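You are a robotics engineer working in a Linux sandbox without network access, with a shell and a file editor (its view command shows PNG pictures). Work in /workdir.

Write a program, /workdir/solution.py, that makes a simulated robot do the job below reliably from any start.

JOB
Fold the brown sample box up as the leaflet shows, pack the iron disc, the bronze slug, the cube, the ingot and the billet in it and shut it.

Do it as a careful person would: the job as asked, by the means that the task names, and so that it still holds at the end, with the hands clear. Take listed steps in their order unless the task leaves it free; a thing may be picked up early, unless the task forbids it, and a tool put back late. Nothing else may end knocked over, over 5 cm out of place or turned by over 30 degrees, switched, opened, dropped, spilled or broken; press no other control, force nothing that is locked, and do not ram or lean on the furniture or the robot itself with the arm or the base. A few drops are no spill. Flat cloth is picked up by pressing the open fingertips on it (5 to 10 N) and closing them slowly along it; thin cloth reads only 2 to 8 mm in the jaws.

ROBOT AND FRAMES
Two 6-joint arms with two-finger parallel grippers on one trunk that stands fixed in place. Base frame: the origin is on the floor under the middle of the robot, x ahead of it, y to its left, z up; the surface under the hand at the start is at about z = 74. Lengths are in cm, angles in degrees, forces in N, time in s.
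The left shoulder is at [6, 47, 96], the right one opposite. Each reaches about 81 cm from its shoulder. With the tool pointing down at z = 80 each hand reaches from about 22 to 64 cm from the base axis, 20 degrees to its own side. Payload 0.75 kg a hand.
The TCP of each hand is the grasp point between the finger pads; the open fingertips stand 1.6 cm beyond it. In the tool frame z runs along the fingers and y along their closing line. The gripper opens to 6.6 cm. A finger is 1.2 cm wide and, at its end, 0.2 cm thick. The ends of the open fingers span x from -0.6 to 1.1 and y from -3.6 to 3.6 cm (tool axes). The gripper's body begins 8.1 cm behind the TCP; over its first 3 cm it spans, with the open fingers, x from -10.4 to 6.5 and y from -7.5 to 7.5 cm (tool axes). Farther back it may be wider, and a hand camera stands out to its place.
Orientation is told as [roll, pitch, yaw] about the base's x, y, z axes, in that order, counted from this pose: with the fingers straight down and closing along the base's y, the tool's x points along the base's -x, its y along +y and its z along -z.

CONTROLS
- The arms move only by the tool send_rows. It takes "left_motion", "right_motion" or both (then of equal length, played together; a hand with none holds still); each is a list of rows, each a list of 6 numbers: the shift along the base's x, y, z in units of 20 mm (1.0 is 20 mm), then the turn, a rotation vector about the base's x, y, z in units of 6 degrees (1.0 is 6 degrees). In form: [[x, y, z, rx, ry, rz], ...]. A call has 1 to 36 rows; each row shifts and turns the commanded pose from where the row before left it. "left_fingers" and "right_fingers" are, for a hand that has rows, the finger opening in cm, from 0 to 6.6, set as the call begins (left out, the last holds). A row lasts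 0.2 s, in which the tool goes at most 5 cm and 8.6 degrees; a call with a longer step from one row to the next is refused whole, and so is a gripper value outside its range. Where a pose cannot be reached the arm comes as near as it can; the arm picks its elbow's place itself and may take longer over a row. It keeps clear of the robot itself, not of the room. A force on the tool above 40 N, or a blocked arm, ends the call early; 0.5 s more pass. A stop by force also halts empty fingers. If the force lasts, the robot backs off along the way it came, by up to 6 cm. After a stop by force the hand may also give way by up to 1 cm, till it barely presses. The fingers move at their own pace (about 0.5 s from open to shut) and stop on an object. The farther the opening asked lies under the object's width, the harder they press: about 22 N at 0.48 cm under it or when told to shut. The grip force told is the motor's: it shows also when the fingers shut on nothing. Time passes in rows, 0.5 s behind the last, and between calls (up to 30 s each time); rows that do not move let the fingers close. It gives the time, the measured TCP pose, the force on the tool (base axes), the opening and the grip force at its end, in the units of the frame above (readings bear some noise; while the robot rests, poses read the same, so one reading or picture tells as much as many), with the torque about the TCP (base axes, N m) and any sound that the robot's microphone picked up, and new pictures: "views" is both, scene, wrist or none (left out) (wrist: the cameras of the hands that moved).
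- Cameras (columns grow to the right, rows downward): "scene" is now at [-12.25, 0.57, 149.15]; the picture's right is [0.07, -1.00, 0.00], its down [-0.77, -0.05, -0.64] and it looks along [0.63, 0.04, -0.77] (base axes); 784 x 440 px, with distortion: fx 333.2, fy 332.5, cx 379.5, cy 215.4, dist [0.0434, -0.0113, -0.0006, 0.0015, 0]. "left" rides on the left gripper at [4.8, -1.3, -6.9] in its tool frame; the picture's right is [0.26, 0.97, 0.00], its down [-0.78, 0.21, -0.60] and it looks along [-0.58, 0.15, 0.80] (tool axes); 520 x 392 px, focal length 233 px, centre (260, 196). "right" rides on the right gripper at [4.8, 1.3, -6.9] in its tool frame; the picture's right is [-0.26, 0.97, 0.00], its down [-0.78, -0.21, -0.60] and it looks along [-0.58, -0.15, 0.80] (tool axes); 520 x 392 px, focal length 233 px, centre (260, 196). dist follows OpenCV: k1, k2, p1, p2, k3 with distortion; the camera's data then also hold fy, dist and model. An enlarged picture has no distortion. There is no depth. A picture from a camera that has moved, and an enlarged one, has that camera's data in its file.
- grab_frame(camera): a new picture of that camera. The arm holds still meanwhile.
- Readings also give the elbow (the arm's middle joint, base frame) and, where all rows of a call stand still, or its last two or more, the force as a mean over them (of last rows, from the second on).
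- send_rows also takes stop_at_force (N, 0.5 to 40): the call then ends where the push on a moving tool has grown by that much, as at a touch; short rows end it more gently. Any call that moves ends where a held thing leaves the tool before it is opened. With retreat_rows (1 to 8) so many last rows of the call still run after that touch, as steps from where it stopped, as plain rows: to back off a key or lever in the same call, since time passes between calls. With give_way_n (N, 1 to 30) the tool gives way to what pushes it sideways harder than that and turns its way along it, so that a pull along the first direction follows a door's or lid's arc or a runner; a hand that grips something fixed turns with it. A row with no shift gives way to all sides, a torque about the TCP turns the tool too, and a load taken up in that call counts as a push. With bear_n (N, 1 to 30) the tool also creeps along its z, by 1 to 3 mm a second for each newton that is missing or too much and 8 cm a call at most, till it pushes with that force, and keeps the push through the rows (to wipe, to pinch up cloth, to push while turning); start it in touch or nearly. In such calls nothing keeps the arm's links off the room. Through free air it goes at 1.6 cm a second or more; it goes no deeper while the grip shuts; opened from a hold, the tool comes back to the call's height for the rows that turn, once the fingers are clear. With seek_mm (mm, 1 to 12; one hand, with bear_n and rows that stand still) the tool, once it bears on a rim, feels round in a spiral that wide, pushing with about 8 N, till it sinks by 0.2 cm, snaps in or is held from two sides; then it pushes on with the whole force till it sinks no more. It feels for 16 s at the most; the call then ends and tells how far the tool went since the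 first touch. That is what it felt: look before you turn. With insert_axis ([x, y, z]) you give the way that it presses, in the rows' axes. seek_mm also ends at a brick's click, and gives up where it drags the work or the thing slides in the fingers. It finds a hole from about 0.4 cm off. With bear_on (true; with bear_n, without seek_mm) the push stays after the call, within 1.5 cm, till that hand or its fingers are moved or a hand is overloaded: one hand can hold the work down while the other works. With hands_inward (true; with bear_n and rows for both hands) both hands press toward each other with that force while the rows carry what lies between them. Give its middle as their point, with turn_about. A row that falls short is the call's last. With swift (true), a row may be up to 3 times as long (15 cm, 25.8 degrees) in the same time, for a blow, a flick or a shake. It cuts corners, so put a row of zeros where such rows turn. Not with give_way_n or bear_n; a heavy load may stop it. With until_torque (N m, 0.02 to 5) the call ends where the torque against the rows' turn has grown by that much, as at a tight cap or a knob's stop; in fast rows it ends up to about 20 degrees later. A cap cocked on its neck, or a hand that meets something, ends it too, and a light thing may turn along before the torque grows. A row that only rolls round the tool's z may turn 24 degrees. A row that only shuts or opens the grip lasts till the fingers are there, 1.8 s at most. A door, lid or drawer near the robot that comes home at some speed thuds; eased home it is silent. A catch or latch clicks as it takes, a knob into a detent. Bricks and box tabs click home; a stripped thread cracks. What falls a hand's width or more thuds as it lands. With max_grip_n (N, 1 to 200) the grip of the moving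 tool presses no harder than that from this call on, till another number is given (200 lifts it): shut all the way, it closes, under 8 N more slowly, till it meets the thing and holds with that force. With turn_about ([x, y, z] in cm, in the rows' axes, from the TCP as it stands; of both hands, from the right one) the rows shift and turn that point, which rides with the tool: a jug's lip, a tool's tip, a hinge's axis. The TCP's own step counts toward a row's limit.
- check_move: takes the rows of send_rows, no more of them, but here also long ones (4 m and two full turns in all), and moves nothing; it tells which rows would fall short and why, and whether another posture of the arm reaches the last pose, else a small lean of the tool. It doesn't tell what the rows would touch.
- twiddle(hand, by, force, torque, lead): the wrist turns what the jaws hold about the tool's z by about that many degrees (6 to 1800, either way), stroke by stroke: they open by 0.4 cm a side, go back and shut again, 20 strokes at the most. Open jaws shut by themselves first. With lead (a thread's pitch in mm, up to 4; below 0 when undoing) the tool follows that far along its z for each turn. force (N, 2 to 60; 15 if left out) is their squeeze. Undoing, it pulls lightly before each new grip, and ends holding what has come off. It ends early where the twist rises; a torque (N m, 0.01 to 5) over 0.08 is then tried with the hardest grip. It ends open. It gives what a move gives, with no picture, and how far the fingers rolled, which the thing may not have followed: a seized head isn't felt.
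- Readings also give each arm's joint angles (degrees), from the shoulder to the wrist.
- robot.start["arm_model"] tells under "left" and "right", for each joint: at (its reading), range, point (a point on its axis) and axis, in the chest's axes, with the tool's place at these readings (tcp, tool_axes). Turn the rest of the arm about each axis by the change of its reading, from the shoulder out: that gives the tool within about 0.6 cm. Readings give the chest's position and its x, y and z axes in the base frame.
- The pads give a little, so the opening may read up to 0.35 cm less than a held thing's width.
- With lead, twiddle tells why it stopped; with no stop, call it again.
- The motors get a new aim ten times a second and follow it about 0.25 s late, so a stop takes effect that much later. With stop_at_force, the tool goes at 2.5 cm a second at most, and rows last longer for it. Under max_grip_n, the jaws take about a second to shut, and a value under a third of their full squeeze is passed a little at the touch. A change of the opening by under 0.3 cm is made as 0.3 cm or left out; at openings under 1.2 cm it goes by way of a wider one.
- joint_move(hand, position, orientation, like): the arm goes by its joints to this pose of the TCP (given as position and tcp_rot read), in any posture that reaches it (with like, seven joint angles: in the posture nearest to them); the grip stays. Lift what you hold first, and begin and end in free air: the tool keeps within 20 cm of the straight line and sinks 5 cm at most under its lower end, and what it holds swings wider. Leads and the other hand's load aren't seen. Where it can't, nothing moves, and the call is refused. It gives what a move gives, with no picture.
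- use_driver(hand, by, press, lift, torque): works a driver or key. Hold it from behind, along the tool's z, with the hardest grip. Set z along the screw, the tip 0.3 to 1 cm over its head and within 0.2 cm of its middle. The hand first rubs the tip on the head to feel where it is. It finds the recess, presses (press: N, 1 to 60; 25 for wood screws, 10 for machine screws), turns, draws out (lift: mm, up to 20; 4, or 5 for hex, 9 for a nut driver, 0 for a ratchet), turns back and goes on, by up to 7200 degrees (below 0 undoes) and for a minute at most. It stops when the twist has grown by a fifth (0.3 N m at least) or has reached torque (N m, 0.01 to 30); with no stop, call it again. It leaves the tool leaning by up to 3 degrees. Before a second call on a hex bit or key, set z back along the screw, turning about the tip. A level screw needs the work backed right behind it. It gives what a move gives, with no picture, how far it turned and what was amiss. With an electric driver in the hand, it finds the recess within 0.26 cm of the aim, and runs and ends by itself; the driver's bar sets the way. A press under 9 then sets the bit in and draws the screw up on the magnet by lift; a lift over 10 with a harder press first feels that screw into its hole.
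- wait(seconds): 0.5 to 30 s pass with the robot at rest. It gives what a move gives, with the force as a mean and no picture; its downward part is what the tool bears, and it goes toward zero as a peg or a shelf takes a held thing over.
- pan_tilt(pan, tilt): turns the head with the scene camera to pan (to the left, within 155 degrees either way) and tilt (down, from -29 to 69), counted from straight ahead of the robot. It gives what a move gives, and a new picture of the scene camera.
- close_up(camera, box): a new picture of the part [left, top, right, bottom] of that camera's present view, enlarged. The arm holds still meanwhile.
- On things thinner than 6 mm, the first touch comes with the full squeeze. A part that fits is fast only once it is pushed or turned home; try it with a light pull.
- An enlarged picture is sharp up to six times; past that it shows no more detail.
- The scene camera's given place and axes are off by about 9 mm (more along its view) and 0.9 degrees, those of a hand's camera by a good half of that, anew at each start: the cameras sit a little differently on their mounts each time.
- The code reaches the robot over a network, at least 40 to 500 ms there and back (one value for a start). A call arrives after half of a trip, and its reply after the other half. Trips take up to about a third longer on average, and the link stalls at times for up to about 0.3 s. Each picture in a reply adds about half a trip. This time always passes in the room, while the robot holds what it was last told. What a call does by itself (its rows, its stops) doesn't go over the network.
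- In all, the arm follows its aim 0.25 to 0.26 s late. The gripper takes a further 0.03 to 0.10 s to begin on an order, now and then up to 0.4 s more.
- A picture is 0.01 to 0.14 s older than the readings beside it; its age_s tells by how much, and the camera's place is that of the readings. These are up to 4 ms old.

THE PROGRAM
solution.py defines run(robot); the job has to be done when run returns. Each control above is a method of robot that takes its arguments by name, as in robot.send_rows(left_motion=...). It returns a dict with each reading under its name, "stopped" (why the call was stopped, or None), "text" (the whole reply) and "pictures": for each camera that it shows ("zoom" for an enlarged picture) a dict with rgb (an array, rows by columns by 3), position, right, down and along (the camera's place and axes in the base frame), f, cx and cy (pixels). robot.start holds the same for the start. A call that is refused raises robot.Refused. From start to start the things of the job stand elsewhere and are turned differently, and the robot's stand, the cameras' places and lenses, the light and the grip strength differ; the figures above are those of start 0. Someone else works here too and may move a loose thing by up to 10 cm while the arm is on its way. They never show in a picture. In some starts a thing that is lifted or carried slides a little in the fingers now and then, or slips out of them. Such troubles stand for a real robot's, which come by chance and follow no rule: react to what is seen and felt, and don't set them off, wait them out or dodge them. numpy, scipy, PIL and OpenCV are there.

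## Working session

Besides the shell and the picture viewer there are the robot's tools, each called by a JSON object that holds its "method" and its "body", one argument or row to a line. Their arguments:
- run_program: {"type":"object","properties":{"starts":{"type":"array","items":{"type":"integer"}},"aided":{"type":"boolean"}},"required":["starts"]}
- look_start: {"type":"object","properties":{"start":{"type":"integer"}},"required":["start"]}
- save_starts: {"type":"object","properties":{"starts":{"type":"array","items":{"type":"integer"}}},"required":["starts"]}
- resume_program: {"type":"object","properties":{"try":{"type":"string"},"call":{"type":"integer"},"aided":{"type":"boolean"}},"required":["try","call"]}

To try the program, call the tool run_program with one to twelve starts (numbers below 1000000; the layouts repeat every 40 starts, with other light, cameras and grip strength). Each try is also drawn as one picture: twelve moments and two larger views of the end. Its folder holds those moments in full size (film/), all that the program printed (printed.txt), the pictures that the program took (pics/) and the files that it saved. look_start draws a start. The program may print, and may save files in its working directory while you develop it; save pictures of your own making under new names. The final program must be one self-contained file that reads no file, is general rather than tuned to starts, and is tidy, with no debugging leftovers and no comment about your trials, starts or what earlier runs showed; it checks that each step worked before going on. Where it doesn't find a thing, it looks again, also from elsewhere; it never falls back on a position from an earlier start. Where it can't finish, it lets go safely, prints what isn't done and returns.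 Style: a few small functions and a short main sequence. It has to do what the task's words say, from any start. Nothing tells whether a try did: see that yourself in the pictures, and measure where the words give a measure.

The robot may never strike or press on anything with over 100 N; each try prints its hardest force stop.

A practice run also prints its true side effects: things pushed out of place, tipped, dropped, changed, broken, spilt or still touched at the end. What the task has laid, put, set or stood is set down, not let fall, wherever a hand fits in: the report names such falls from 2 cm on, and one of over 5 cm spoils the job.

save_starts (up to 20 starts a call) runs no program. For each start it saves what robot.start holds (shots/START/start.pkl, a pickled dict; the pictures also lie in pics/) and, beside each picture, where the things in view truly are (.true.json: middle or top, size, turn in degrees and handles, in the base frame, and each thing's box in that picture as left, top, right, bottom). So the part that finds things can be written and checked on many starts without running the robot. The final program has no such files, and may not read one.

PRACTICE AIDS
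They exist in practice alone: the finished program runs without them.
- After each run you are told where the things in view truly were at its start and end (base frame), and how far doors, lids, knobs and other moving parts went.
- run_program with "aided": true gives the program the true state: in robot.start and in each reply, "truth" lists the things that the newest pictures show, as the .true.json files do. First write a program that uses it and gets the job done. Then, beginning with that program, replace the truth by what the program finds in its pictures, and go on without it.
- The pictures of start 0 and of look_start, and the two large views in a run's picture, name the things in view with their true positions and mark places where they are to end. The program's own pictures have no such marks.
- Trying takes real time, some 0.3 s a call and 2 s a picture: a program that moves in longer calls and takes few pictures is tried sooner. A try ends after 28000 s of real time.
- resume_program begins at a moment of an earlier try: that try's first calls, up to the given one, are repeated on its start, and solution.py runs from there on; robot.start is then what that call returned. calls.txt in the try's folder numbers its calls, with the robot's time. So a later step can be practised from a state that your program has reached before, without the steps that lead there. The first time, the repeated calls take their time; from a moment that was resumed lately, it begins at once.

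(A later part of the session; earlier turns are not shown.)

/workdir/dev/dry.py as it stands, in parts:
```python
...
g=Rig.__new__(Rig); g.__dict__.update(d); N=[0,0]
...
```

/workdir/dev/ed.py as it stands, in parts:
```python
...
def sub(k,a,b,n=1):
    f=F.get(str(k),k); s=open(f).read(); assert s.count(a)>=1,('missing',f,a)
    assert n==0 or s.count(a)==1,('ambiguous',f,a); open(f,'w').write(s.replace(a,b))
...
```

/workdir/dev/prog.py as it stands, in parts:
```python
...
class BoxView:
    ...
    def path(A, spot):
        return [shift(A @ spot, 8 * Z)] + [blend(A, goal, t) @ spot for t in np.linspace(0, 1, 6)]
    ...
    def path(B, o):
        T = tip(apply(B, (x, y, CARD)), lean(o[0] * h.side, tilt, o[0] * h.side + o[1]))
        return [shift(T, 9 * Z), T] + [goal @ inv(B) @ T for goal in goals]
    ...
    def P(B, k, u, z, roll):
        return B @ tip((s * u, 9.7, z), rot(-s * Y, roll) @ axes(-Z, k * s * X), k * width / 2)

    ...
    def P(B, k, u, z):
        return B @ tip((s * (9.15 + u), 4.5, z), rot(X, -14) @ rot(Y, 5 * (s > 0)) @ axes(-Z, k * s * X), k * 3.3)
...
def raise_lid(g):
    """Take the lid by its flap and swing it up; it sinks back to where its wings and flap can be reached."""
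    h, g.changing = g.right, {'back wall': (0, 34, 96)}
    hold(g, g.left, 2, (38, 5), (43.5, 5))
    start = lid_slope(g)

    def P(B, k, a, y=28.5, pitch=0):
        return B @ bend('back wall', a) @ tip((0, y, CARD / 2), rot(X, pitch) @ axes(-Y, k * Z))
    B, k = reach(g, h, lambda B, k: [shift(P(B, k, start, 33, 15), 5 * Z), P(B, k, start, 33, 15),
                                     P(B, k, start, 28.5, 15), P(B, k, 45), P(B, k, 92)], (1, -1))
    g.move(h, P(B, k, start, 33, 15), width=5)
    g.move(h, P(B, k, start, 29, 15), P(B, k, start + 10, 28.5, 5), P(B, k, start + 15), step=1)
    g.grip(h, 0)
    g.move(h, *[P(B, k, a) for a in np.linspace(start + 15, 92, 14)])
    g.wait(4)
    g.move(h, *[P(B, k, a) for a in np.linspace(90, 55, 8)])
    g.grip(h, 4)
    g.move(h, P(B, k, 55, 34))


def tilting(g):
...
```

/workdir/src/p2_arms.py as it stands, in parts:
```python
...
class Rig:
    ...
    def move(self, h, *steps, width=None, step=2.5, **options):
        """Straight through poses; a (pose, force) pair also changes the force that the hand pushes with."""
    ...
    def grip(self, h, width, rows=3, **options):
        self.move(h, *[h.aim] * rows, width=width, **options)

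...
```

```bash
cd /workdir && cat src/p7*.py; cat dev/harness.py; cat dev/ed.py; cat build.py; nproc; free -g
```

```text
# ---------------------------------------------------------------- packing and shutting

FINGER = np.array([(.35, 0, 1.7, .4), (.3, .3, 0, .9), (0, .8, -2, 1.55), (0, .8, -4, 2.2)])
FINGER = np.vstack([np.linspace(a, b, 4) for a, b in zip(FINGER, FINGER[1:])])


def finger_gap(things, T, width):
    """How far the fingers, taken as rows of growing spheres, stay from the things at each of the tool poses T."""
    centres = np.vstack([(FINGER[:, :3] + Y * width / 2) * (1, k, 1) for k in (1, -1)])
    return (things.query(apply(T, centres))[0] - np.tile(FINGER[:, 3], 2)).min(-1)


def top_face(name):
    rim = top_rim(name)[0][::4]
    return np.vstack([rim, rim * (.4, .4, 1)])


def clutter(g, name, level):
    """All that stands above this level and might be in the way of the named sample."""
    board = ground(np.arange(-8, 8.1, .5), np.arange(-12, 12.1, .5), 1).reshape(-1, 3)
    others = [apply(S, top_face(other)) for other, S in g.samples.items() if other != name]
    points = np.vstack([box_points(g.box, .5), apply(g.board, board), *others])
    return KDTree(points[points[:, 2] > level + .5])


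def grasps(g, name):
    """The roomiest ways to take a sample: the tool's pose in the sample's frame, the width there and the opening."""
    kind, S, found = SAMPLES[name], g.samples[name], []
    things = clutter(g, name, S[2, 3])
    for turn in range(0, 360, 30 if kind.round else 90):
        across = kind.length if turn % 180 else kind.width
        for tilt, spare in ((0, 2.2), (0, 1.3), (20, 2.2), (-20, 2.2), (20, 1.3), (-20, 1.3)):
            T, opening = tip(.4 * Z, rot(Z, turn) @ rot(Y, tilt) @ axes(-Z, Y)), min(6.6, across + spare)
            merit = min(finger_gap(things, S @ T, opening), .7) + .3 * spare - .015 * abs(tilt) - .4 * (across > kind.width)
            found.append((merit + .05 * abs((S @ T)[0, 1]), T, across, opening))
    found.sort(key=lambda grasp: -grasp[0])
    return [grasp[1:] for grasp in found[:6] if grasp[0] > found[0][0] - .2]


def places(g, name, grasp, opening):
    """Poses in the box, near the sample's usual place, that leave room for it and the fingers; two opposite turns."""
    things, (x0, y0) = clutter(g, name, TABLE + CARD), SAMPLES[name].place
    x, y, yaw = np.mgrid[-10:11, -8:9, 0:180:30].reshape(3, -1)
    x, y, yaw = (v[(abs(x + x0) < 7) & (abs(y + y0) < 5.5)] for v in (x + x0, y + y0, yaw))
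    for turn in (0, 180):
        spots = flat(x, y, yaw + turn, CARD)
        S = floor(g) @ spots
        gap = np.minimum(finger_gap(things, S @ grasp, opening), things.query(apply(S, top_face(name)))[0].min(1) - .2)
        askew = abs(yaw - 90) * (not SAMPLES[name].round)
        yield spots[np.argmax(np.minimum(gap, .4) - .1 * np.hypot(x - x0, y - y0) - .003 * askew)]


def packed(g, name):
    return name in g.felt and within(floor(g), g.samples[name][:3, 3], (8, 7))


def pack_sample(g, name):
    """Carry a sample just over the wall and set it down on the box's floor."""
    h = g.left
    hold_still = (apart(floor(g), flat(37, 7, 180)) < (2.5, 12)).all()
    if not hold_still:
        hold(g, h, 7, (37, 7), width=4)
        release(g, h)
    same_board(g)
    S = see_sample(g, name)

    def path(option):
        grasp, _, _, spot = option
        take, put = g.samples[name] @ grasp, floor(g) @ spot @ grasp
        entry = shift(put, -max(spot[1, 3] + 3, 0) * floor(g)[:3, 1] + 5.15 * Z)
        over = shift(take, (entry[2, 3] - take[2, 3]) * Z)
        return [shift(take, 9 * Z), take, over, blend(over, entry, .5), entry, shift(put, 2.8 * Z), put]
    options = [(grasp, across, opening, spot) for grasp, across, opening in grasps(g, name)
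               for spot in places(g, name, grasp, across + .9)]
    option = _, across, opening, _ = g.approach(h, path, options)
    if np.linalg.norm((see_sample(g, name) - S)[:3, 3]) > .8:
        raise Trouble('it has been moved')
    look(g)
    _, take, *way, put = path(option)
    g.move(h, shift(take, 3.5 * Z), width=opening)
    g.move(h, take, step=.8)
    g.grip(h, 0)
    held = h.width
    if held < SAMPLES[name].width - .6:
        raise Trouble('it is not in the fingers')
    try:
        g.move(h, shift(take, 1.5 * Z), *way, shift(put, Z), step=3)
    except Trouble:
        if h.width > held - .5:
            g.move(h, shift(h.aim, (way[0][2, 3] + .5 - h.aim[2, 3]) * Z), way[0], take, step=1)
        raise
    g.move(h, put, step=.4)
    g.grip(h, held + .9)
    g.samples[name] = put @ inv(option[0])
    g.felt.add(name)
    lift(g, h, 12)
    park(g, h)
    look(g)
    see_sample(g, name)


def pack(g):
    hold(g, g.left, -3, (37, 7))
    release(g, g.left)
    for name in SAMPLES:
        see_sample(g, name)
    for name in SAMPLES:
        ensure(g, f'pack the {name}', lambda: packed(g, name), lambda: pack_sample(g, name), tries=6)


def shove(g, y):
    """Push the box to the right by its front wall, to where the right hand can swing the lid over."""
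    h = g.left

    def path(B, k):
        P = tip((0, -8.6, 1.5), rot(X, 35) @ axes(-Z, k * X))
        return [B @ shift(P, (0, -1.9, 7.5)), B @ shift(P, -1.9 * Y), flat(37.5, y, 180) @ P]
    B, k = reach(g, h, path, (1, -1))
    over, *way = path(B, k)
    g.move(h, shift(over, -4 * Z), width=6.6)
    g.move(h, *way, step=1)
    g.box.update(x=37.5, y=y, yaw=180)
    g.move(h, shift(h.aim, 2 * Y))
    lift(g, h)


def shut_lid(g):
    """One finger pushes the lid over from behind while the other tucks the flap in past the front wall."""
    h, width, pitch, inset = g.right, 6, 63, -6.1
    g.changing = {'back wall': (0, 87, 96), 'lid': (-3, 94, 100), 'flap': (30, 85, 110)}
    see_lid(g)
    start = lid_slope(g)

    def P(B, k, a, u, b, z=-.05):
        lid = B @ bend('back wall', min(a, 90)) @ bend('lid', max(a - 90, 0))
        return lid @ tip((0, 27.9 + u, z), rot(X, -b) @ axes(-Y, k * Z), -k * width / 2)
    way = [(start, 2, 8, -1.5), (start, -2.2, 8, -1.5)]
    way += [(a, -2.2, b) for a, b in np.linspace((start, 8), (100, pitch + 3), 16)]
    way += [(102, -3.2, pitch + 3), (104, -4.4, pitch + 2)] + [(a, inset, pitch) for a in np.linspace(106, 170, 18)]
    home = [(173, inset, pitch + 6), (176, inset, pitch + 16), (180, inset, 96)]
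    B, k = reach(g, h, lambda B, k: [P(B, k, *w) for w in [(start, 9, 8, -1.5)] + way[::2] + home], (1, -1))
    g.move(h, *[P(B, k, *w) for w in way], width=width, step=1.5)
    g.move(h, *[P(B, k, *w) for w in home], step=.7)
    g.move(h, (h.aim, -6 * Z))
    g.wait(4)
    lift(g, h, 6)


def shut(g):
    ensure(g, 'push the box aside', lambda: g.box['y'] < -15, lambda: shove(g, -18))
    ensure(g, 'shut the lid', lambda: g.box['back wall'] + g.box['lid'] > 175, lambda: shut_lid(g))


def put_board_back(g, home):
    """Slide the board to where it lay, stopping short of the box if that is in the way."""
    rim = apply(home, prism(BOARD, 1))
    goal = shift(home, np.clip(box_points(g.box)[:, 1].max() + 1.5 - rim[:, 1].min(), 0, 2.5) * Y)
    left = [name for name in SAMPLES if within(g.board, g.samples[name][:3, 3], BOARD[2])]
    ensure(g, 'put the board back', lambda: (apart(g.board, home) < (3.5, 15)).all(), lambda: slide_board(g, goal, left))


def run(robot):
    g = Rig(robot)
    try:
        for h in (g.left, g.right):
            park(g, h)
        g.eye = Eye(g)
        survey(g)
        calibrate(g)
        home = g.board
        make_room(g)
        place_blank(g, 38, -7)
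        fold(g)
        pack(g)
        shut(g)
        put_board_back(g, home)
    except (Unfinished, Trouble) as problem:
        let_go(g)
        print(f'Not done: {problem}, and the steps after it.')
"""dev wrapper: logs vision against truth, saves looks and checkpoints"""
import sys,pickle,time,builtins,traceback,os; sys.path.insert(0,'/workdir/dev')
import prog
from prog import *
np.set_printoptions(precision=2,suppress=True,linewidth=200)
S=dict(n=0,tr={},g=None,stop=None,t0=time.time(),looks=0,seen={},steps=0,notes=[],skip=0)
F=open('log.txt','w')
def log(*a): builtins.print(f"#{S['n']}",*a,file=F,flush=True)
def note(*a): log('PRINT',*a); S['notes'].append(f"#{S['n']} "+' '.join(map(str,a))[:110])
prog.print=note
short=lambda n:''.join(w[0] for w in n.split())
class Counter:
    def __init__(s,robot): s.robot=robot; s.start=robot.start; s.Refused=robot.Refused; s.take(robot.start)
    def take(s,r):
        S['fresh']=set()
        for t in r.get('truth',[]):
            n=t['name'].replace('brown sample box','').replace('lid wing','wing').replace('lid flap','flap').strip() or 'box'; S['tr'][n]=t; S['fresh'].add(n)
    def __getattr__(s,k):
        def call(**a):
            r=getattr(s.robot,k)(**a); S['n']+=1; S['t']=r.get('time_s',S.get('t',0))
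            if 'truth' in r and r.get('pictures'): s.take(r)
            if 'heard' in r['text']: log('HEARD',r['text'].split('heard')[1][:40].split('\n')[0])
            if r.get('stopped'): log('STOP',k,r['stopped'][:160])
            if 'short' in r['text']: log('SHORT',[l[:160] for l in r['text'].split('\n') if 'short' in l])
            if k in('send_rows','joint_move') and S['g'] is not None:
                h=a.get('hand') or ('left' if 'left_motion' in a else 'right'); S['last']=h
            return r
        return call
_call=Rig.call
def call(g,control,h=None,**a):
    S['g']=g; r=_call(g,control,h,**a)
    if h is not None: log('   ',control[:4],h.name[0],sys._getframe(2).f_code.co_name,'e',(h.at-h.aim)[:3,3].round(1),'F',np.round(r[h.name+'_ft_force']),'w',h.width,'at',h.at[:3,3].round(1))
    return r
Rig.call=call
_margin=Rig.approach
def approach(g,h,path,options,width=5):
    M=[]; m0=g.margin
    def margin(*a): M.append(m0(*a)); return M[-1]
    g.margin=margin
    try: return _margin(g,h,path,options,width)
    finally:
        del g.margin
        if len(M)>1: log('  margins',h.name[0],np.clip([m[0] for m in M],-99,99).round()[:12],h.q.round())
Rig.approach=approach
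_mis=BoxView.misfit
def misfit(v,b):
    m=_mis(v,b); T=S['tr']; S['looks']+=1; o=''; f=sys._getframe(1).f_locals; ranges=f['ranges']; g=S['g']
    if 'box' in S['fresh']: o+='d'+str(np.array([b['x']-T['box']['centre'][0],b['y']-T['box']['centre'][1],wrap(b['yaw']-T['box']['yaw'])]))+(' TILT %s'%T['box']['tilt'])*int(T['box']['tilt']>0)
    for n in HINGES:
        if n in S['fresh'] and (n in ranges or abs(b[n]-T[n]['now'])>5 and abs(T[n]['now']-S['seen'].get(n,0))>2): o+=' %s %.0f/%.0f%s'%(short(n),b[n],T[n]['now'],'!'*int(abs(b[n]-T[n]['now'])>6)); S['seen'][n]=T[n]['now']
        elif n in ranges: o+=' %s %.0f/?'%(short(n),b[n])
    log('look %.1f %.1f %.1f'%(b['x'],b['y'],b['yaw']),o,'mis %.1f'%m)
    os.makedirs('looks',exist_ok=True)
    if ranges or m>18: pickle.dump(dict(pic={k:x for k,x in g.reply['pictures']['zoom'].items()},camera=v.pic.camera,before=g.box,ranges=ranges,after=b,board=g.board,truth={n:T[n] for n in S['fresh']}),open('looks/%04d.pkl'%S['n'],'wb'))
    return m
BoxView.misfit=misfit
_see=prog.see_sample
def see_sample(g,name):
    P=_see(g,name); t=S['tr'].get(name); log('sample',name,P[:3,3],(P[:2,3]-t['centre'][:2]) if name in S['fresh'] else '?'); return P
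prog.see_sample=see_sample
_board=prog.see_board
def see_board(g):
    P=_board(g); t=S['tr'].get('round robin board'); log('board',P[:2,3],round(np.degrees(np.arctan2(P[1,0],P[0,0]))),(P[:2,3]-t['centre'][:2]) if 'round robin board' in S['fresh'] else '?'); return P
prog.see_board=see_board
class Stop(Exception): pass
def save(g,name):
    d={k:v for k,v in g.__dict__.items() if k not in('robot','reply')}; e=g.eye.g; g.eye.g=None
    os.makedirs('ck',exist_ok=True); pickle.dump((d,{k:S[k] for k in('n','steps')}),open(f'ck/{name}.pkl','wb')); g.eye.g=e
_ensure=prog.ensure
def ensure(g,what,done,act,*a,**k):
    if S['skip']:
        if what!=S['skip']: return
        S['skip']=0
    if what==S['stop']: save(g,what); log('STEP',what); raise Stop
    log('STEP',what,'t=%.0f'%S.get('t',0)); save(g,what); n=[0]
    def act2():
        n[0]+=1
        if n[0]>1: S['notes'].append(f"#{S['n']} retry {what}"); log('RETRY',what)
        if n[0]>S.get('tries',9) and 'blank' not in what: raise Stop
        act()
    _ensure(g,what,done,act2,*a,**k)
prog.ensure=ensure
def load(robot,folder,what):
    d,s=pickle.load(open(f'/workdir/runs/{folder}/ck/{what}.pkl','rb')); S.update(s); g=Rig.__new__(Rig); g.__dict__.update(d); g.__dict__.setdefault('felt',set()); g.robot=Counter(robot); g.reply=robot.start; g.eye.g=g; S['g']=g
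    return g
def guarded(f):
    try: f()
    except Stop: note('stopped')
    except (Unfinished,Trouble) as e: note('FAILED',repr(e))
    except Exception: note('CRASH'); builtins.print(traceback.format_exc()[-400:])
    builtins.print('; '.join(S['notes'])[:900],'| real %.0fs'%(time.time()-S['t0']))
F={n[1]:'/workdir/src/'+n for n in('p1_geometry.py','p2_arms.py','p3_vision.py','p4_calibrate.py','p5_moves.py','p6_fold.py','p7_main.py')}
def sub(k,a,b,n=1):
    f=F.get(str(k),k); s=open(f).read(); assert s.count(a)>=1,('missing',f,a)
    assert n==0 or s.count(a)==1,('ambiguous',f,a); open(f,'w').write(s.replace(a,b))
def func(k,name,new):
    """replace a top-level def (up to the next top-level statement)"""
    import re
    f=F[str(k)]; s=open(f).read(); a=s.index(f'\ndef {name}(')+1; m=re.search(r'\n\n\n(?=\S)|\n\n(?=#)',s[a:]); b=a+m.start() if m else len(s.rstrip('\n'))
    open(f,'w').write(s[:a]+new.strip('\n')+s[b:])
import glob,sys
src=''.join(open(f).read() for f in sorted(glob.glob('/workdir/src/p*.py')))
open('/workdir/dev/prog.py','w').write(src)
if 'final' in sys.argv: open('/workdir/solution.py','w').write(src)
print(src.count('\n'),'lines')
2
               total        used        free      shared  buff/cache   available
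Mem:               3           0           2           0           0           3
Swap:              0           0           0
```

```bash
cd /workdir && python3 - <<'E'
import sys; sys.path.insert(0,'dev')
from ed import *
sub(6,"""    g.grip(h, 4)
    g.move(h, P(B, k, 55, 34))
""","""    g.grip(h, 4)
    g.move(h, P(B, k, 55, 34))
    g.box['lid'] = -1.3
""")
E
python3 build.py && timeout 500 python3 dev/dry.py 093_start18 | tail -5
```

```text
1470 lines
raise the right side [46, 13]; fold the left front ear in [57, 18]; fold the right front ear in [71, 24]; crease the front wall [79, 28]; roll the front wall over [100, 33];    margin 5.8 left roll_over
fold the left back ear in [133, 38]; fold the right back ear in [144, 44];    margin 7.4 right fold_ear
crease the back wall [150, 47];    margin 6.1 left crease_wall
raise the back wall [176, 54];    margin 5.6 right raise_lid
crease the right wing [191, 60]; fold the right wing [203, 64]; crease the left wing [212, 67]; fold the left wing [224, 71]; fold the flap [233, 74]; pack the iron disc [255, 81]; pack the bronze slug [265, 84]; pack the cube [275, 87]; pack the ingot [285, 90]; pack the billet [295, 93]; push the box aside [305, 96]; shut the lid [312, 99]; put the board back [321, 103]; done [329, 104]
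```

{"method": "run_program", "body": {
  "starts": [0,2,4,7,9,10,11,12,14,16,17,19],
  "aided": true
}}

```text
start 0: the program ran to its end; ended at 1028 s after 622 calls; force stops 0; side effects: none; picture: runs/097_start0/film.png
truly, at the start (base frame, cm): brown sample box middle [40.3, -19.9, 74.1], turned -179.0 degrees; iron disc middle [47.8, 10.4, 75.9], turned -101.0 degrees; brown sample box inside top [40.3, -20.1, 74.3], turned -179.0 degrees; bronze slug middle [43.4, 18.3, 75.9], turned -94.0 degrees; cube middle [39.4, 10.2, 76.0], turned -87.0 degrees; ingot middle [35.0, 18.1, 75.9], turned -80.0 degrees; billet middle [31.0, 10.0, 75.9], turned -73.0 degrees; round robin board middle [39.2, 14.2, 74.5], turned -89.0 degrees; brown sample box inner wall middle [40.1, -4.4, 74.1], turned to 0.0 degrees (shut 90.0, open 0.0); brown sample box right side middle [28.9, -20.1, 74.1], turned to 0.0 degrees (shut 90.0, open 0.0); brown sample box right front ear middle [28.7, -9.4, 74.1], turned to -0.0 degrees (shut 90.0, open 0.0); brown sample box wall top middle [40.1, -6.9, 74.1], turned to -0.0 degrees (shut 90.0, open 0.0); brown sample box front wall middle [40.1, -9.5, 74.1], turned to -0.0 degrees (shut 90.0, open 0.0); brown sample box right back ear middle [29.0, -30.5, 74.1], turned to 0.0 degrees (shut 90.0, open 0.0); brown sample box back wall middle [40.4, -30.4, 74.1], turned to -0.0 degrees (shut 90.0, open 0.0); brown sample box left side middle [51.7, -19.8, 74.1], turned to 0.0 degrees (shut 90.0, open 0.0)
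truly, at the end (base frame, cm): brown sample box middle [36.6, -18.1, 74.1], turned 180.0 degrees; brown sample box inside top [36.6, -18.3, 74.3], turned 180.0 degrees; brown sample box right back ear middle [30.0, -25.9, 76.4], turned to 89.4 degrees (shut 90.0, open 0.0); brown sample box back wall middle [36.6, -26.4, 76.4], turned to 87.4 degrees (shut 90.0, open 0.0); brown sample box left back ear middle [43.2, -26.0, 76.4], turned to 89.4 degrees (shut 90.0, open 0.0); brown sample box lid middle [36.6, -18.8, 78.3], turned to 95.1 degrees (shut 90.0, open 0.0); brown sample box right lid wing middle [28.1, -18.5, 76.6], turned to 96.8 degrees (shut 90.0, open 0.0); brown sample box right side middle [27.5, -18.1, 76.4], turned to 89.8 degrees (shut 90.0, open 0.0); brown sample box left lid wing middle [45.1, -18.6, 76.6], turned to 98.6 degrees (shut 90.0, open 0.0); brown sample box left side middle [45.8, -18.2, 76.4], turned to 89.8 degrees (shut 90.0, open 0.0)
truly, parts that move: brown sample box inner wall turns from 90 (shut) to 0 (open) degrees: 0 at the start, 0 to 106.9 on the way, 84.2 at the end; brown sample box right side turns from 90 (shut) to 0 (open) degrees: 0 at the start, -0.1 to 142.5 on the way, 89.8 at the end; brown sample box right front ear turns from 90 (shut) to 0 (open) degrees: -0 at the start, -17.7 to 127.5 on the way, 89.6 at the end; brown sample box wall top turns from 90 (shut) to 0 (open) degrees: -0 at the start, -0 to 97.7 on the way, 94.9 at the end; brown sample box front wall turns from 90 (shut) to 0 (open) degrees: -0 at the start, -0 to 89.8 on the way, 89.4 at the end; brown sample box right back ear turns from 90 (shut) to 0 (open) degrees: 0 at the start, -17.7 to 155.9 on the way, 89.4 at the end; brown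 sample box back wall turns from 90 (shut) to 0 (open) degrees: -0 at the start, -1.4 to 87.4 on the way, 87.4 at the end; brown sample box left side turns from 90 (shut) to 0 (open) degrees: 0 at the start, -0.2 to 140.1 on the way, 89.8 at the end
#91 retry lay the blank out; #427 retry fold the left wing; #462 retry fold the flap | real 2265s

start 2: the program ran to its end; ended at 852 s after 551 calls; force stops 0; side effects: samples tray was pushed out of place; bronze slug was let fall 3 cm into its place; picture: runs/097_start2/film.png
truly, at the start (base frame, cm): brown sample box middle [36.2, -32.8, 74.1], turned 165.0 degrees; iron disc middle [41.0, 1.9, 75.9], turned 114.0 degrees; brown sample box inside top [36.1, -33.0, 74.3], turned 165.0 degrees; bronze slug middle [49.0, -2.2, 75.9], turned 121.0 degrees; cube middle [47.8, 6.8, 76.0], turned 128.0 degrees; ingot middle [55.9, 2.7, 75.9], turned 135.0 degrees; billet middle [54.6, 11.7, 75.9], turned 142.0 degrees; brown sample box front wall middle [38.8, -22.7, 74.1], turned to -0.0 degrees (shut 90.0, open 0.0); brown sample box wall top middle [39.5, -20.2, 74.1], turned to -0.0 degrees (shut 90.0, open 0.0); brown sample box inner wall middle [40.1, -17.7, 74.1], turned to 0.0 degrees (shut 90.0, open 0.0); brown sample box right front ear middle [27.8, -19.6, 74.1], turned to -0.0 degrees (shut 90.0, open 0.0); brown sample box right side middle [25.1, -29.9, 74.1], turned to 0.0 degrees (shut 90.0, open 0.0); brown sample box left front ear middle [49.9, -25.4, 74.1], turned to -0.0 degrees (shut 90.0, open 0.0); brown sample box left side middle [47.2, -35.7, 74.1], turned to 0.0 degrees (shut 90.0, open 0.0); round robin board middle [50.2, 3.6, 74.5], turned 126.0 degrees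; brown sample box back wall middle [33.5, -42.9, 74.1], turned to -0.0 degrees (shut 90.0, open 0.0)
truly, at the end (base frame, cm): brown sample box middle [36.4, 7.0, 74.1], turned -180.0 degrees; iron disc middle [39.8, 4.5, 75.2], turned 115.0 degrees; brown sample box inside top [36.4, 6.9, 74.3], turned -180.0 degrees; bronze slug middle [40.0, 21.7, 75.9], turned 165.0 degrees; cube middle [40.9, 34.5, 76.0], turned 128.0 degrees; ingot middle [49.0, 30.6, 75.9], turned 135.0 degrees; billet middle [47.7, 39.5, 75.9], turned 142.0 degrees; brown sample box right back ear middle [29.8, -0.9, 76.4], turned to 89.0 degrees (shut 90.0, open 0.0); brown sample box right side middle [27.2, 7.0, 76.4], turned to 90.3 degrees (shut 90.0, open 0.0); brown sample box wall top middle [36.4, 14.9, 78.6], turned to 93.3 degrees (shut 90.0, open 0.0); brown sample box back wall middle [36.4, -3.2, 75.2], turned to 26.5 degrees (shut 90.0, open 0.0); brown sample box left back ear middle [43.0, -0.7, 76.4], turned to 92.0 degrees (shut 90.0, open 0.0); brown sample box inner wall middle [36.4, 14.5, 76.4], turned to 85.8 degrees (shut 90.0, open 0.0); brown sample box right lid wing middle [28.0, -11.6, 81.1], turned to 97.7 degrees (shut 90.0, open 0.0); brown sample box right front ear middle [30.1, 14.8, 76.4], turned to 89.6 degrees (shut 90.0, open 0.0); brown sample box front wall middle [36.4, 15.2, 76.4], turned to 89.4 degrees (shut 90.0, open 0.0)
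truly, parts that move: brown sample box front wall turns from 90 (shut) to 0 (open) degrees: -0 at the start, -0 to 89.9 on the way, 89.4 at the end; brown sample box wall top turns from 90 (shut) to 0 (open) degrees: -0 at the start, -0 to 97.7 on the way, 93.3 at the end; brown sample box inner wall turns from 90 (shut) to 0 (open) degrees: 0 at the start, 0 to 108.8 on the way, 85.8 at the end; brown sample box right front ear turns from 90 (shut) to 0 (open) degrees: -0 at the start, -15.8 to 127.6 on the way, 89.6 at the end; brown sample box right side turns from 90 (shut) to 0 (open) degrees: 0 at the start, -0.1 to 141.8 on the way, 90.3 at the end; brown sample box left front ear turns from 90 (shut) to 0 (open) degrees: -0 at the start, -9.8 to 131.1 on the way, 89.6 at the end; brown sample box left side turns from 90 (shut) to 0 (open) degrees: 0 at the start, -0.9 to 139.2 on the way, 89.6 at the end; brown sample box back wall turns from 90 (shut) to 0 (open) degrees: -0 at the start, -1.5 to 82.8 on the way, 26.5 at the end
#91 retry lay the blank out; #514 pack the bronze slug: no free way for the left arm; #517 letting go: no free way for the left arm; #520 letting go: no free way for the left arm; #524 pack the cube: no free way for the left arm; #527 letting go: no free way for the left arm; #530 letting go: no free way for the left arm; #531 retry pack the cube; #534 pack the cube: no free way for the left arm; #537 letting go: no free way for the left arm; #540 letting go: no free way for the left arm; #541 retry pack the cube; #544 pack the cube: no free way for the left arm; #547 letting go: no free way for the left arm; #550 letting go: no free way for the left arm; #551 retry pack the cube; #551 stopped | real 1882s

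start 4: the program ran to its end; ended at 557 s after 361 calls; force stops 0; side effects: samples tray was pushed out of place; picture: runs/097_start4/film.png
truly, at the start (base frame, cm): brown sample box middle [45.2, -17.6, 74.1], turned 174.0 degrees; iron disc middle [44.6, 26.7, 75.9], turned 35.0 degrees; brown sample box inside top [45.1, -17.7, 74.3], turned 174.0 degrees; bronze slug middle [42.1, 18.0, 75.9], turned 42.0 degrees; cube middle [50.7, 21.0, 76.0], turned 49.0 degrees; ingot middle [48.2, 12.3, 75.9], turned 56.0 degrees; billet middle [56.8, 15.2, 75.9], turned 63.0 degrees; brown sample box right side middle [33.8, -16.4, 74.1], turned to 0.0 degrees (shut 90.0, open 0.0); brown sample box right front ear middle [34.9, -5.8, 74.1], turned to -0.0 degrees (shut 90.0, open 0.0); brown sample box front wall middle [46.2, -7.2, 74.1], turned to -0.0 degrees (shut 90.0, open 0.0); brown sample box wall top middle [46.5, -4.6, 74.1], turned to -0.0 degrees (shut 90.0, open 0.0); brown sample box right back ear middle [32.8, -26.7, 74.1], turned to 0.0 degrees (shut 90.0, open 0.0); brown sample box inner wall middle [46.8, -2.1, 74.1], turned to 0.0 degrees (shut 90.0, open 0.0); brown sample box back wall middle [44.1, -27.9, 74.1], turned to -0.0 degrees (shut 90.0, open 0.0); round robin board middle [48.0, 18.0, 74.5], turned 47.0 degrees; brown sample box left side middle [56.5, -18.7, 74.1], turned to 0.0 degrees (shut 90.0, open 0.0)
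truly, at the end (base frame, cm): brown sample box middle [44.0, -7.2, 74.2], turned -180.0 degrees; iron disc middle [40.7, 40.6, 75.9], turned 35.0 degrees; brown sample box inside top [44.0, -7.4, 74.3], turned -180.0 degrees; bronze slug middle [38.3, 31.9, 75.9], turned 42.0 degrees; cube middle [46.8, 34.9, 76.0], turned 49.0 degrees; ingot middle [44.4, 26.2, 75.9], turned 56.0 degrees; billet middle [53.0, 29.2, 75.9], turned 63.0 degrees; brown sample box right lid wing middle [33.6, -27.9, 74.2], turned to 0.0 degrees (shut 90.0, open 0.0); brown sample box lid flap middle [44.1, -37.0, 74.2], turned to 0.0 degrees (shut 90.0, open 0.0); round robin board middle [44.2, 31.9, 74.5], turned 47.0 degrees; brown sample box lid middle [44.1, -27.5, 74.1], turned to 0.0 degrees (shut 90.0, open 0.0); brown sample box right back ear middle [34.5, -17.6, 76.4], turned to -3.0 degrees (shut 90.0, open 0.0)
truly, parts that move: brown sample box right side turns from 90 (shut) to 0 (open) degrees: 0 at the start, 0 to 141.8 on the way, 84.7 at the end; brown sample box right front ear turns from 90 (shut) to 0 (open) degrees: -0 at the start, -16 to 126.6 on the way, 83.2 at the end; brown sample box front wall turns from 90 (shut) to 0 (open) degrees: -0 at the start, -0 to 90.2 on the way, 52 at the end; brown sample box wall top turns from 90 (shut) to 0 (open) degrees: -0 at the start, -0 to 97.5 on the way, 52.1 at the end; brown sample box right back ear turns from 90 (shut) to 0 (open) degrees: 0 at the start, -15.9 to 0 on the way, -3 at the end; brown sample box inner wall turns from 90 (shut) to 0 (open) degrees: 0 at the start, 0 to 110.2 on the way, 61.9 at the end; brown sample box back wall turns from 90 (shut) to 0 (open) degrees: -0 at the start, -1.4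 to 1.1 on the way, -0 at the end; brown sample box left side turns from 90 (shut) to 0 (open) degrees: 0 at the start, -0.6 to 140 on the way, 84.7 at the end
#275 retry roll the front wall over; #323 retry roll the front wall over; #361 retry roll the front wall over; #361 stopped | real 1223s

start 7: the program ran to its end; ended at 1128 s after 630 calls; force stops 0; side effects: none; picture: runs/097_start7/film.png
truly, at the start (base frame, cm): brown sample box middle [40.4, -17.1, 74.1], turned 157.0 degrees; iron disc middle [53.1, 3.4, 75.9], turned -139.0 degrees; brown sample box inside top [40.4, -17.3, 74.3], turned 157.0 degrees; bronze slug middle [54.5, 12.4, 75.9], turned -132.0 degrees; cube middle [46.4, 8.5, 76.0], turned -125.0 degrees; ingot middle [47.8, 17.4, 75.9], turned -118.0 degrees; billet middle [39.7, 13.5, 75.9], turned -111.0 degrees; brown sample box right side middle [30.0, -12.6, 74.1], turned to 0.0 degrees (shut 90.0, open 0.0); brown sample box right front ear middle [34.2, -2.8, 74.1], turned to -0.0 degrees (shut 90.0, open 0.0); brown sample box right back ear middle [25.9, -22.1, 74.1], turned to 0.0 degrees (shut 90.0, open 0.0); brown sample box front wall middle [44.6, -7.5, 74.1], turned to -0.0 degrees (shut 90.0, open 0.0); brown sample box wall top middle [45.6, -5.2, 74.1], turned to -0.0 degrees (shut 90.0, open 0.0); brown sample box inner wall middle [46.6, -2.8, 74.1], turned to 0.0 degrees (shut 90.0, open 0.0); brown sample box back wall middle [36.3, -26.7, 74.1], turned to -0.0 degrees (shut 90.0, open 0.0); brown sample box right lid wing middle [22.7, -31.9, 74.1], turned to 0.0 degrees (shut 90.0, open 0.0); round robin board middle [48.7, 11.7, 74.5], turned -127.0 degrees
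truly, at the end (base frame, cm): brown sample box middle [36.5, -17.8, 74.1], turned 180.0 degrees; iron disc middle [39.6, -20.2, 75.2], turned -138.0 degrees; brown sample box inside top [36.5, -18.0, 74.3], turned 180.0 degrees; brown sample box right back ear middle [29.9, -25.6, 76.4], turned to 89.4 degrees (shut 90.0, open 0.0); brown sample box back wall middle [36.5, -26.1, 76.4], turned to 87.4 degrees (shut 90.0, open 0.0); brown sample box left back ear middle [43.1, -25.7, 76.4], turned to 89.4 degrees (shut 90.0, open 0.0); brown sample box right lid wing middle [28.1, -18.2, 76.6], turned to 98.9 degrees (shut 90.0, open 0.0); brown sample box lid middle [36.5, -18.5, 78.3], turned to 95.1 degrees (shut 90.0, open 0.0); brown sample box right side middle [27.4, -17.8, 76.4], turned to 90.2 degrees (shut 90.0, open 0.0); brown sample box left lid wing middle [45.0, -18.3, 76.6], turned to 97.4 degrees (shut 90.0, open 0.0); brown sample box left side middle [45.7, -17.8, 76.4], turned to 89.7 degrees (shut 90.0, open 0.0)
truly, parts that move: brown sample box right side turns from 90 (shut) to 0 (open) degrees: 0 at the start, 0 to 141.8 on the way, 90.2 at the end; brown sample box right front ear turns from 90 (shut) to 0 (open) degrees: -0 at the start, -15.8 to 128.3 on the way, 89.6 at the end; brown sample box right back ear turns from 90 (shut) to 0 (open) degrees: 0 at the start, -15.8 to 155.7 on the way, 89.4 at the end; brown sample box front wall turns from 90 (shut) to 0 (open) degrees: -0 at the start, -0 to 90 on the way, 89.4 at the end; brown sample box wall top turns from 90 (shut) to 0 (open) degrees: -0 at the start, -0 to 97.8 on the way, 94.5 at the end; brown sample box inner wall turns from 90 (shut) to 0 (open) degrees: 0 at the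 start, 0 to 109.6 on the way, 84.5 at the end; brown sample box back wall turns from 90 (shut) to 0 (open) degrees: -0 at the start, -1.5 to 88.1 on the way, 87.4 at the end; brown sample box right lid wing turns from 90 (shut) to 0 (open) degrees: 0 at the start, -0.4 to 172 on the way, 98.9 at the end
#271 retry roll the front wall over; #448 retry fold the left wing | real 2386s

start 9: the program ran to its end; ended at 1095 s after 628 calls; force stops 0; side effects: none; picture: runs/097_start9/film.png
truly, at the start (base frame, cm): brown sample box middle [50.8, -23.4, 74.1], turned -172.0 degrees; iron disc middle [47.7, 22.7, 75.9], turned 28.0 degrees; brown sample box inside top [50.9, -23.5, 74.3], turned -172.0 degrees; bronze slug middle [44.3, 14.3, 75.9], turned 35.0 degrees; cube middle [53.1, 16.2, 76.0], turned 42.0 degrees; ingot middle [49.7, 7.9, 75.9], turned 49.0 degrees; billet middle [58.5, 9.8, 75.9], turned 56.0 degrees; round robin board middle [50.1, 13.6, 74.5], turned 40.0 degrees; brown sample box right front ear middle [38.1, -14.3, 74.1], turned to -0.0 degrees (shut 90.0, open 0.0); brown sample box right side middle [39.5, -24.9, 74.1], turned to 0.0 degrees (shut 90.0, open 0.0); brown sample box inner wall middle [48.8, -8.0, 74.1], turned to 0.0 degrees (shut 90.0, open 0.0); brown sample box wall top middle [49.1, -10.5, 74.1], turned to -0.0 degrees (shut 90.0, open 0.0); brown sample box front wall middle [49.4, -13.0, 74.1], turned to -0.0 degrees (shut 90.0, open 0.0); brown sample box right back ear middle [40.9, -35.2, 74.1], turned to 0.0 degrees (shut 90.0, open 0.0)
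truly, at the end (base frame, cm): brown sample box middle [36.9, -17.8, 74.1], turned -179.0 degrees; brown sample box inside top [36.9, -18.0, 74.3], turned -179.0 degrees; ingot middle [41.5, -14.9, 75.2], turned -89.0 degrees; brown sample box right back ear middle [30.4, -25.7, 76.4], turned to 89.4 degrees (shut 90.0, open 0.0); brown sample box back wall middle [37.0, -26.1, 76.4], turned to 87.3 degrees (shut 90.0, open 0.0); brown sample box right lid wing middle [28.4, -18.4, 76.8], turned to 97.3 degrees (shut 90.0, open 0.0); brown sample box left back ear middle [43.6, -25.6, 76.4], turned to 89.4 degrees (shut 90.0, open 0.0); brown sample box lid middle [36.9, -18.5, 78.5], turned to 94.0 degrees (shut 90.0, open 0.0); brown sample box right side middle [27.8, -17.9, 76.4], turned to 90.3 degrees (shut 90.0, open 0.0); brown sample box left lid wing middle [45.3, -18.2, 76.8], turned to 99.9 degrees (shut 90.0, open 0.0); brown sample box left side middle [46.1, -17.7, 76.4], turned to 89.4 degrees (shut 90.0, open 0.0)
truly, parts that move: brown sample box right front ear turns from 90 (shut) to 0 (open) degrees: -0 at the start, -13.2 to 128.9 on the way, 89.6 at the end; brown sample box right side turns from 90 (shut) to 0 (open) degrees: 0 at the start, 0 to 140.8 on the way, 90.3 at the end; brown sample box inner wall turns from 90 (shut) to 0 (open) degrees: 0 at the start, 0 to 108.6 on the way, 89 at the end; brown sample box wall top turns from 90 (shut) to 0 (open) degrees: -0 at the start, -0 to 97.6 on the way, 90.1 at the end; brown sample box front wall turns from 90 (shut) to 0 (open) degrees: -0 at the start, -0 to 89.9 on the way, 89.3 at the end; brown sample box right back ear turns from 90 (shut) to 0 (open) degrees: 0 at the start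, -13.2 to 156.3 on the way, 89.4 at the end; brown sample box right lid wing turns from 90 (shut) to 0 (open) degrees: 0 at the start, 0 to 172 on the way, 97.3 at the end; brown sample box lid turns from 90 (shut) to 0 (open) degrees: 0 at the start, -2.7 to 94 on the way, 94 at the end
#147 crease the right side: the ear is not between the fingers; #155 retry crease the right side; #446 retry fold the left wing | real 2357s

start 10: the program ran to its end; ended at 636 s after 357 calls; force stops 0; side effects: samples tray was pushed out of place; picture: runs/097_start10/film.png
truly, at the start (base frame, cm): brown sample box middle [39.1, -37.9, 74.1], turned -178.0 degrees; iron disc middle [50.8, 11.4, 75.9], turned -26.0 degrees; brown sample box inside top [39.1, -38.1, 74.3], turned -178.0 degrees; bronze slug middle [42.0, 9.3, 75.9], turned -19.0 degrees; cube middle [48.7, 3.3, 76.0], turned -12.0 degrees; ingot middle [39.9, 1.2, 75.9], turned -5.0 degrees; billet middle [46.6, -4.9, 75.9], turned 2.0 degrees; round robin board middle [44.8, 4.2, 74.5], turned -14.0 degrees; brown sample box front wall middle [38.8, -27.5, 74.1], turned to -0.0 degrees (shut 90.0, open 0.0); brown sample box wall top middle [38.7, -24.9, 74.1], turned to -0.0 degrees (shut 90.0, open 0.0); brown sample box left front ear middle [50.2, -26.9, 74.1], turned to -0.0 degrees (shut 90.0, open 0.0); brown sample box inner wall middle [38.6, -22.4, 74.1], turned to 0.0 degrees (shut 90.0, open 0.0); brown sample box left side middle [50.6, -37.5, 74.1], turned to 0.0 degrees (shut 90.0, open 0.0); brown sample box right front ear middle [27.4, -27.6, 74.1], turned to -0.0 degrees (shut 90.0, open 0.0); brown sample box right side middle [27.7, -38.3, 74.1], turned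 to 0.0 degrees (shut 90.0, open 0.0); brown sample box back wall middle [39.5, -48.3, 74.1], turned to -0.0 degrees (shut 90.0, open 0.0)
truly, at the end (base frame, cm): brown sample box middle [40.1, 4.9, 74.1], turned 179.0 degrees; iron disc middle [50.6, 38.6, 75.9], turned -27.0 degrees; brown sample box inside top [40.1, 4.7, 74.3], turned 179.0 degrees; bronze slug middle [41.8, 36.5, 75.9], turned -20.0 degrees; cube middle [48.4, 30.5, 76.0], turned -13.0 degrees; ingot middle [39.6, 28.4, 75.9], turned -6.0 degrees; billet middle [46.3, 22.3, 75.9], turned 1.0 degrees; round robin board middle [44.5, 31.4, 74.5], turned -15.0 degrees; brown sample box lid flap middle [39.5, -24.9, 74.2], turned to 0.0 degrees (shut 90.0, open 0.0); brown sample box right lid wing middle [29.3, -15.5, 74.2], turned to 0.0 degrees (shut 90.0, open 0.0); brown sample box right front ear middle [34.0, 12.9, 76.4], turned to 89.6 degrees (shut 90.0, open 0.0); brown sample box wall top middle [40.3, 12.8, 78.7], turned to 84.6 degrees (shut 90.0, open 0.0)
truly, parts that move: brown sample box front wall turns from 90 (shut) to 0 (open) degrees: -0 at the start, -0 to 90 on the way, 89.4 at the end; brown sample box wall top turns from 90 (shut) to 0 (open) degrees: -0 at the start, -0 to 98 on the way, 84.6 at the end; brown sample box left front ear turns from 90 (shut) to 0 (open) degrees: -0 at the start, -11.4 to 128.2 on the way, 89.6 at the end; brown sample box inner wall turns from 90 (shut) to 0 (open) degrees: 0 at the start, 0 to 108.3 on the way, 94.5 at the end; brown sample box left side turns from 90 (shut) to 0 (open) degrees: 0 at the start, -0.1 to 139.9 on the way, 88.9 at the end; brown sample box right front ear turns from 90 (shut) to 0 (open) degrees: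 -0 at the start, -13.8 to 127.8 on the way, 89.6 at the end; brown sample box right side turns from 90 (shut) to 0 (open) degrees: 0 at the start, 0 to 141.1 on the way, 90.1 at the end; brown sample box back wall turns from 90 (shut) to 0 (open) degrees: -0 at the start, -1.5 to 1.4 on the way, -0 at the end
#91 retry lay the blank out; #321 fold the right back ear in: out of the right arm's reach; #329 retry fold the right back ear in; #335 fold the right back ear in: out of the right arm's reach; #343 retry fold the right back ear in; #349 fold the right back ear in: out of the right arm's reach; #357 retry fold the right back ear in; #357 stopped | real 1315s

start 11: the program ran to its end; ended at 1097 s after 627 calls; force stops 0; side effects: none; picture: runs/097_start11/film.png
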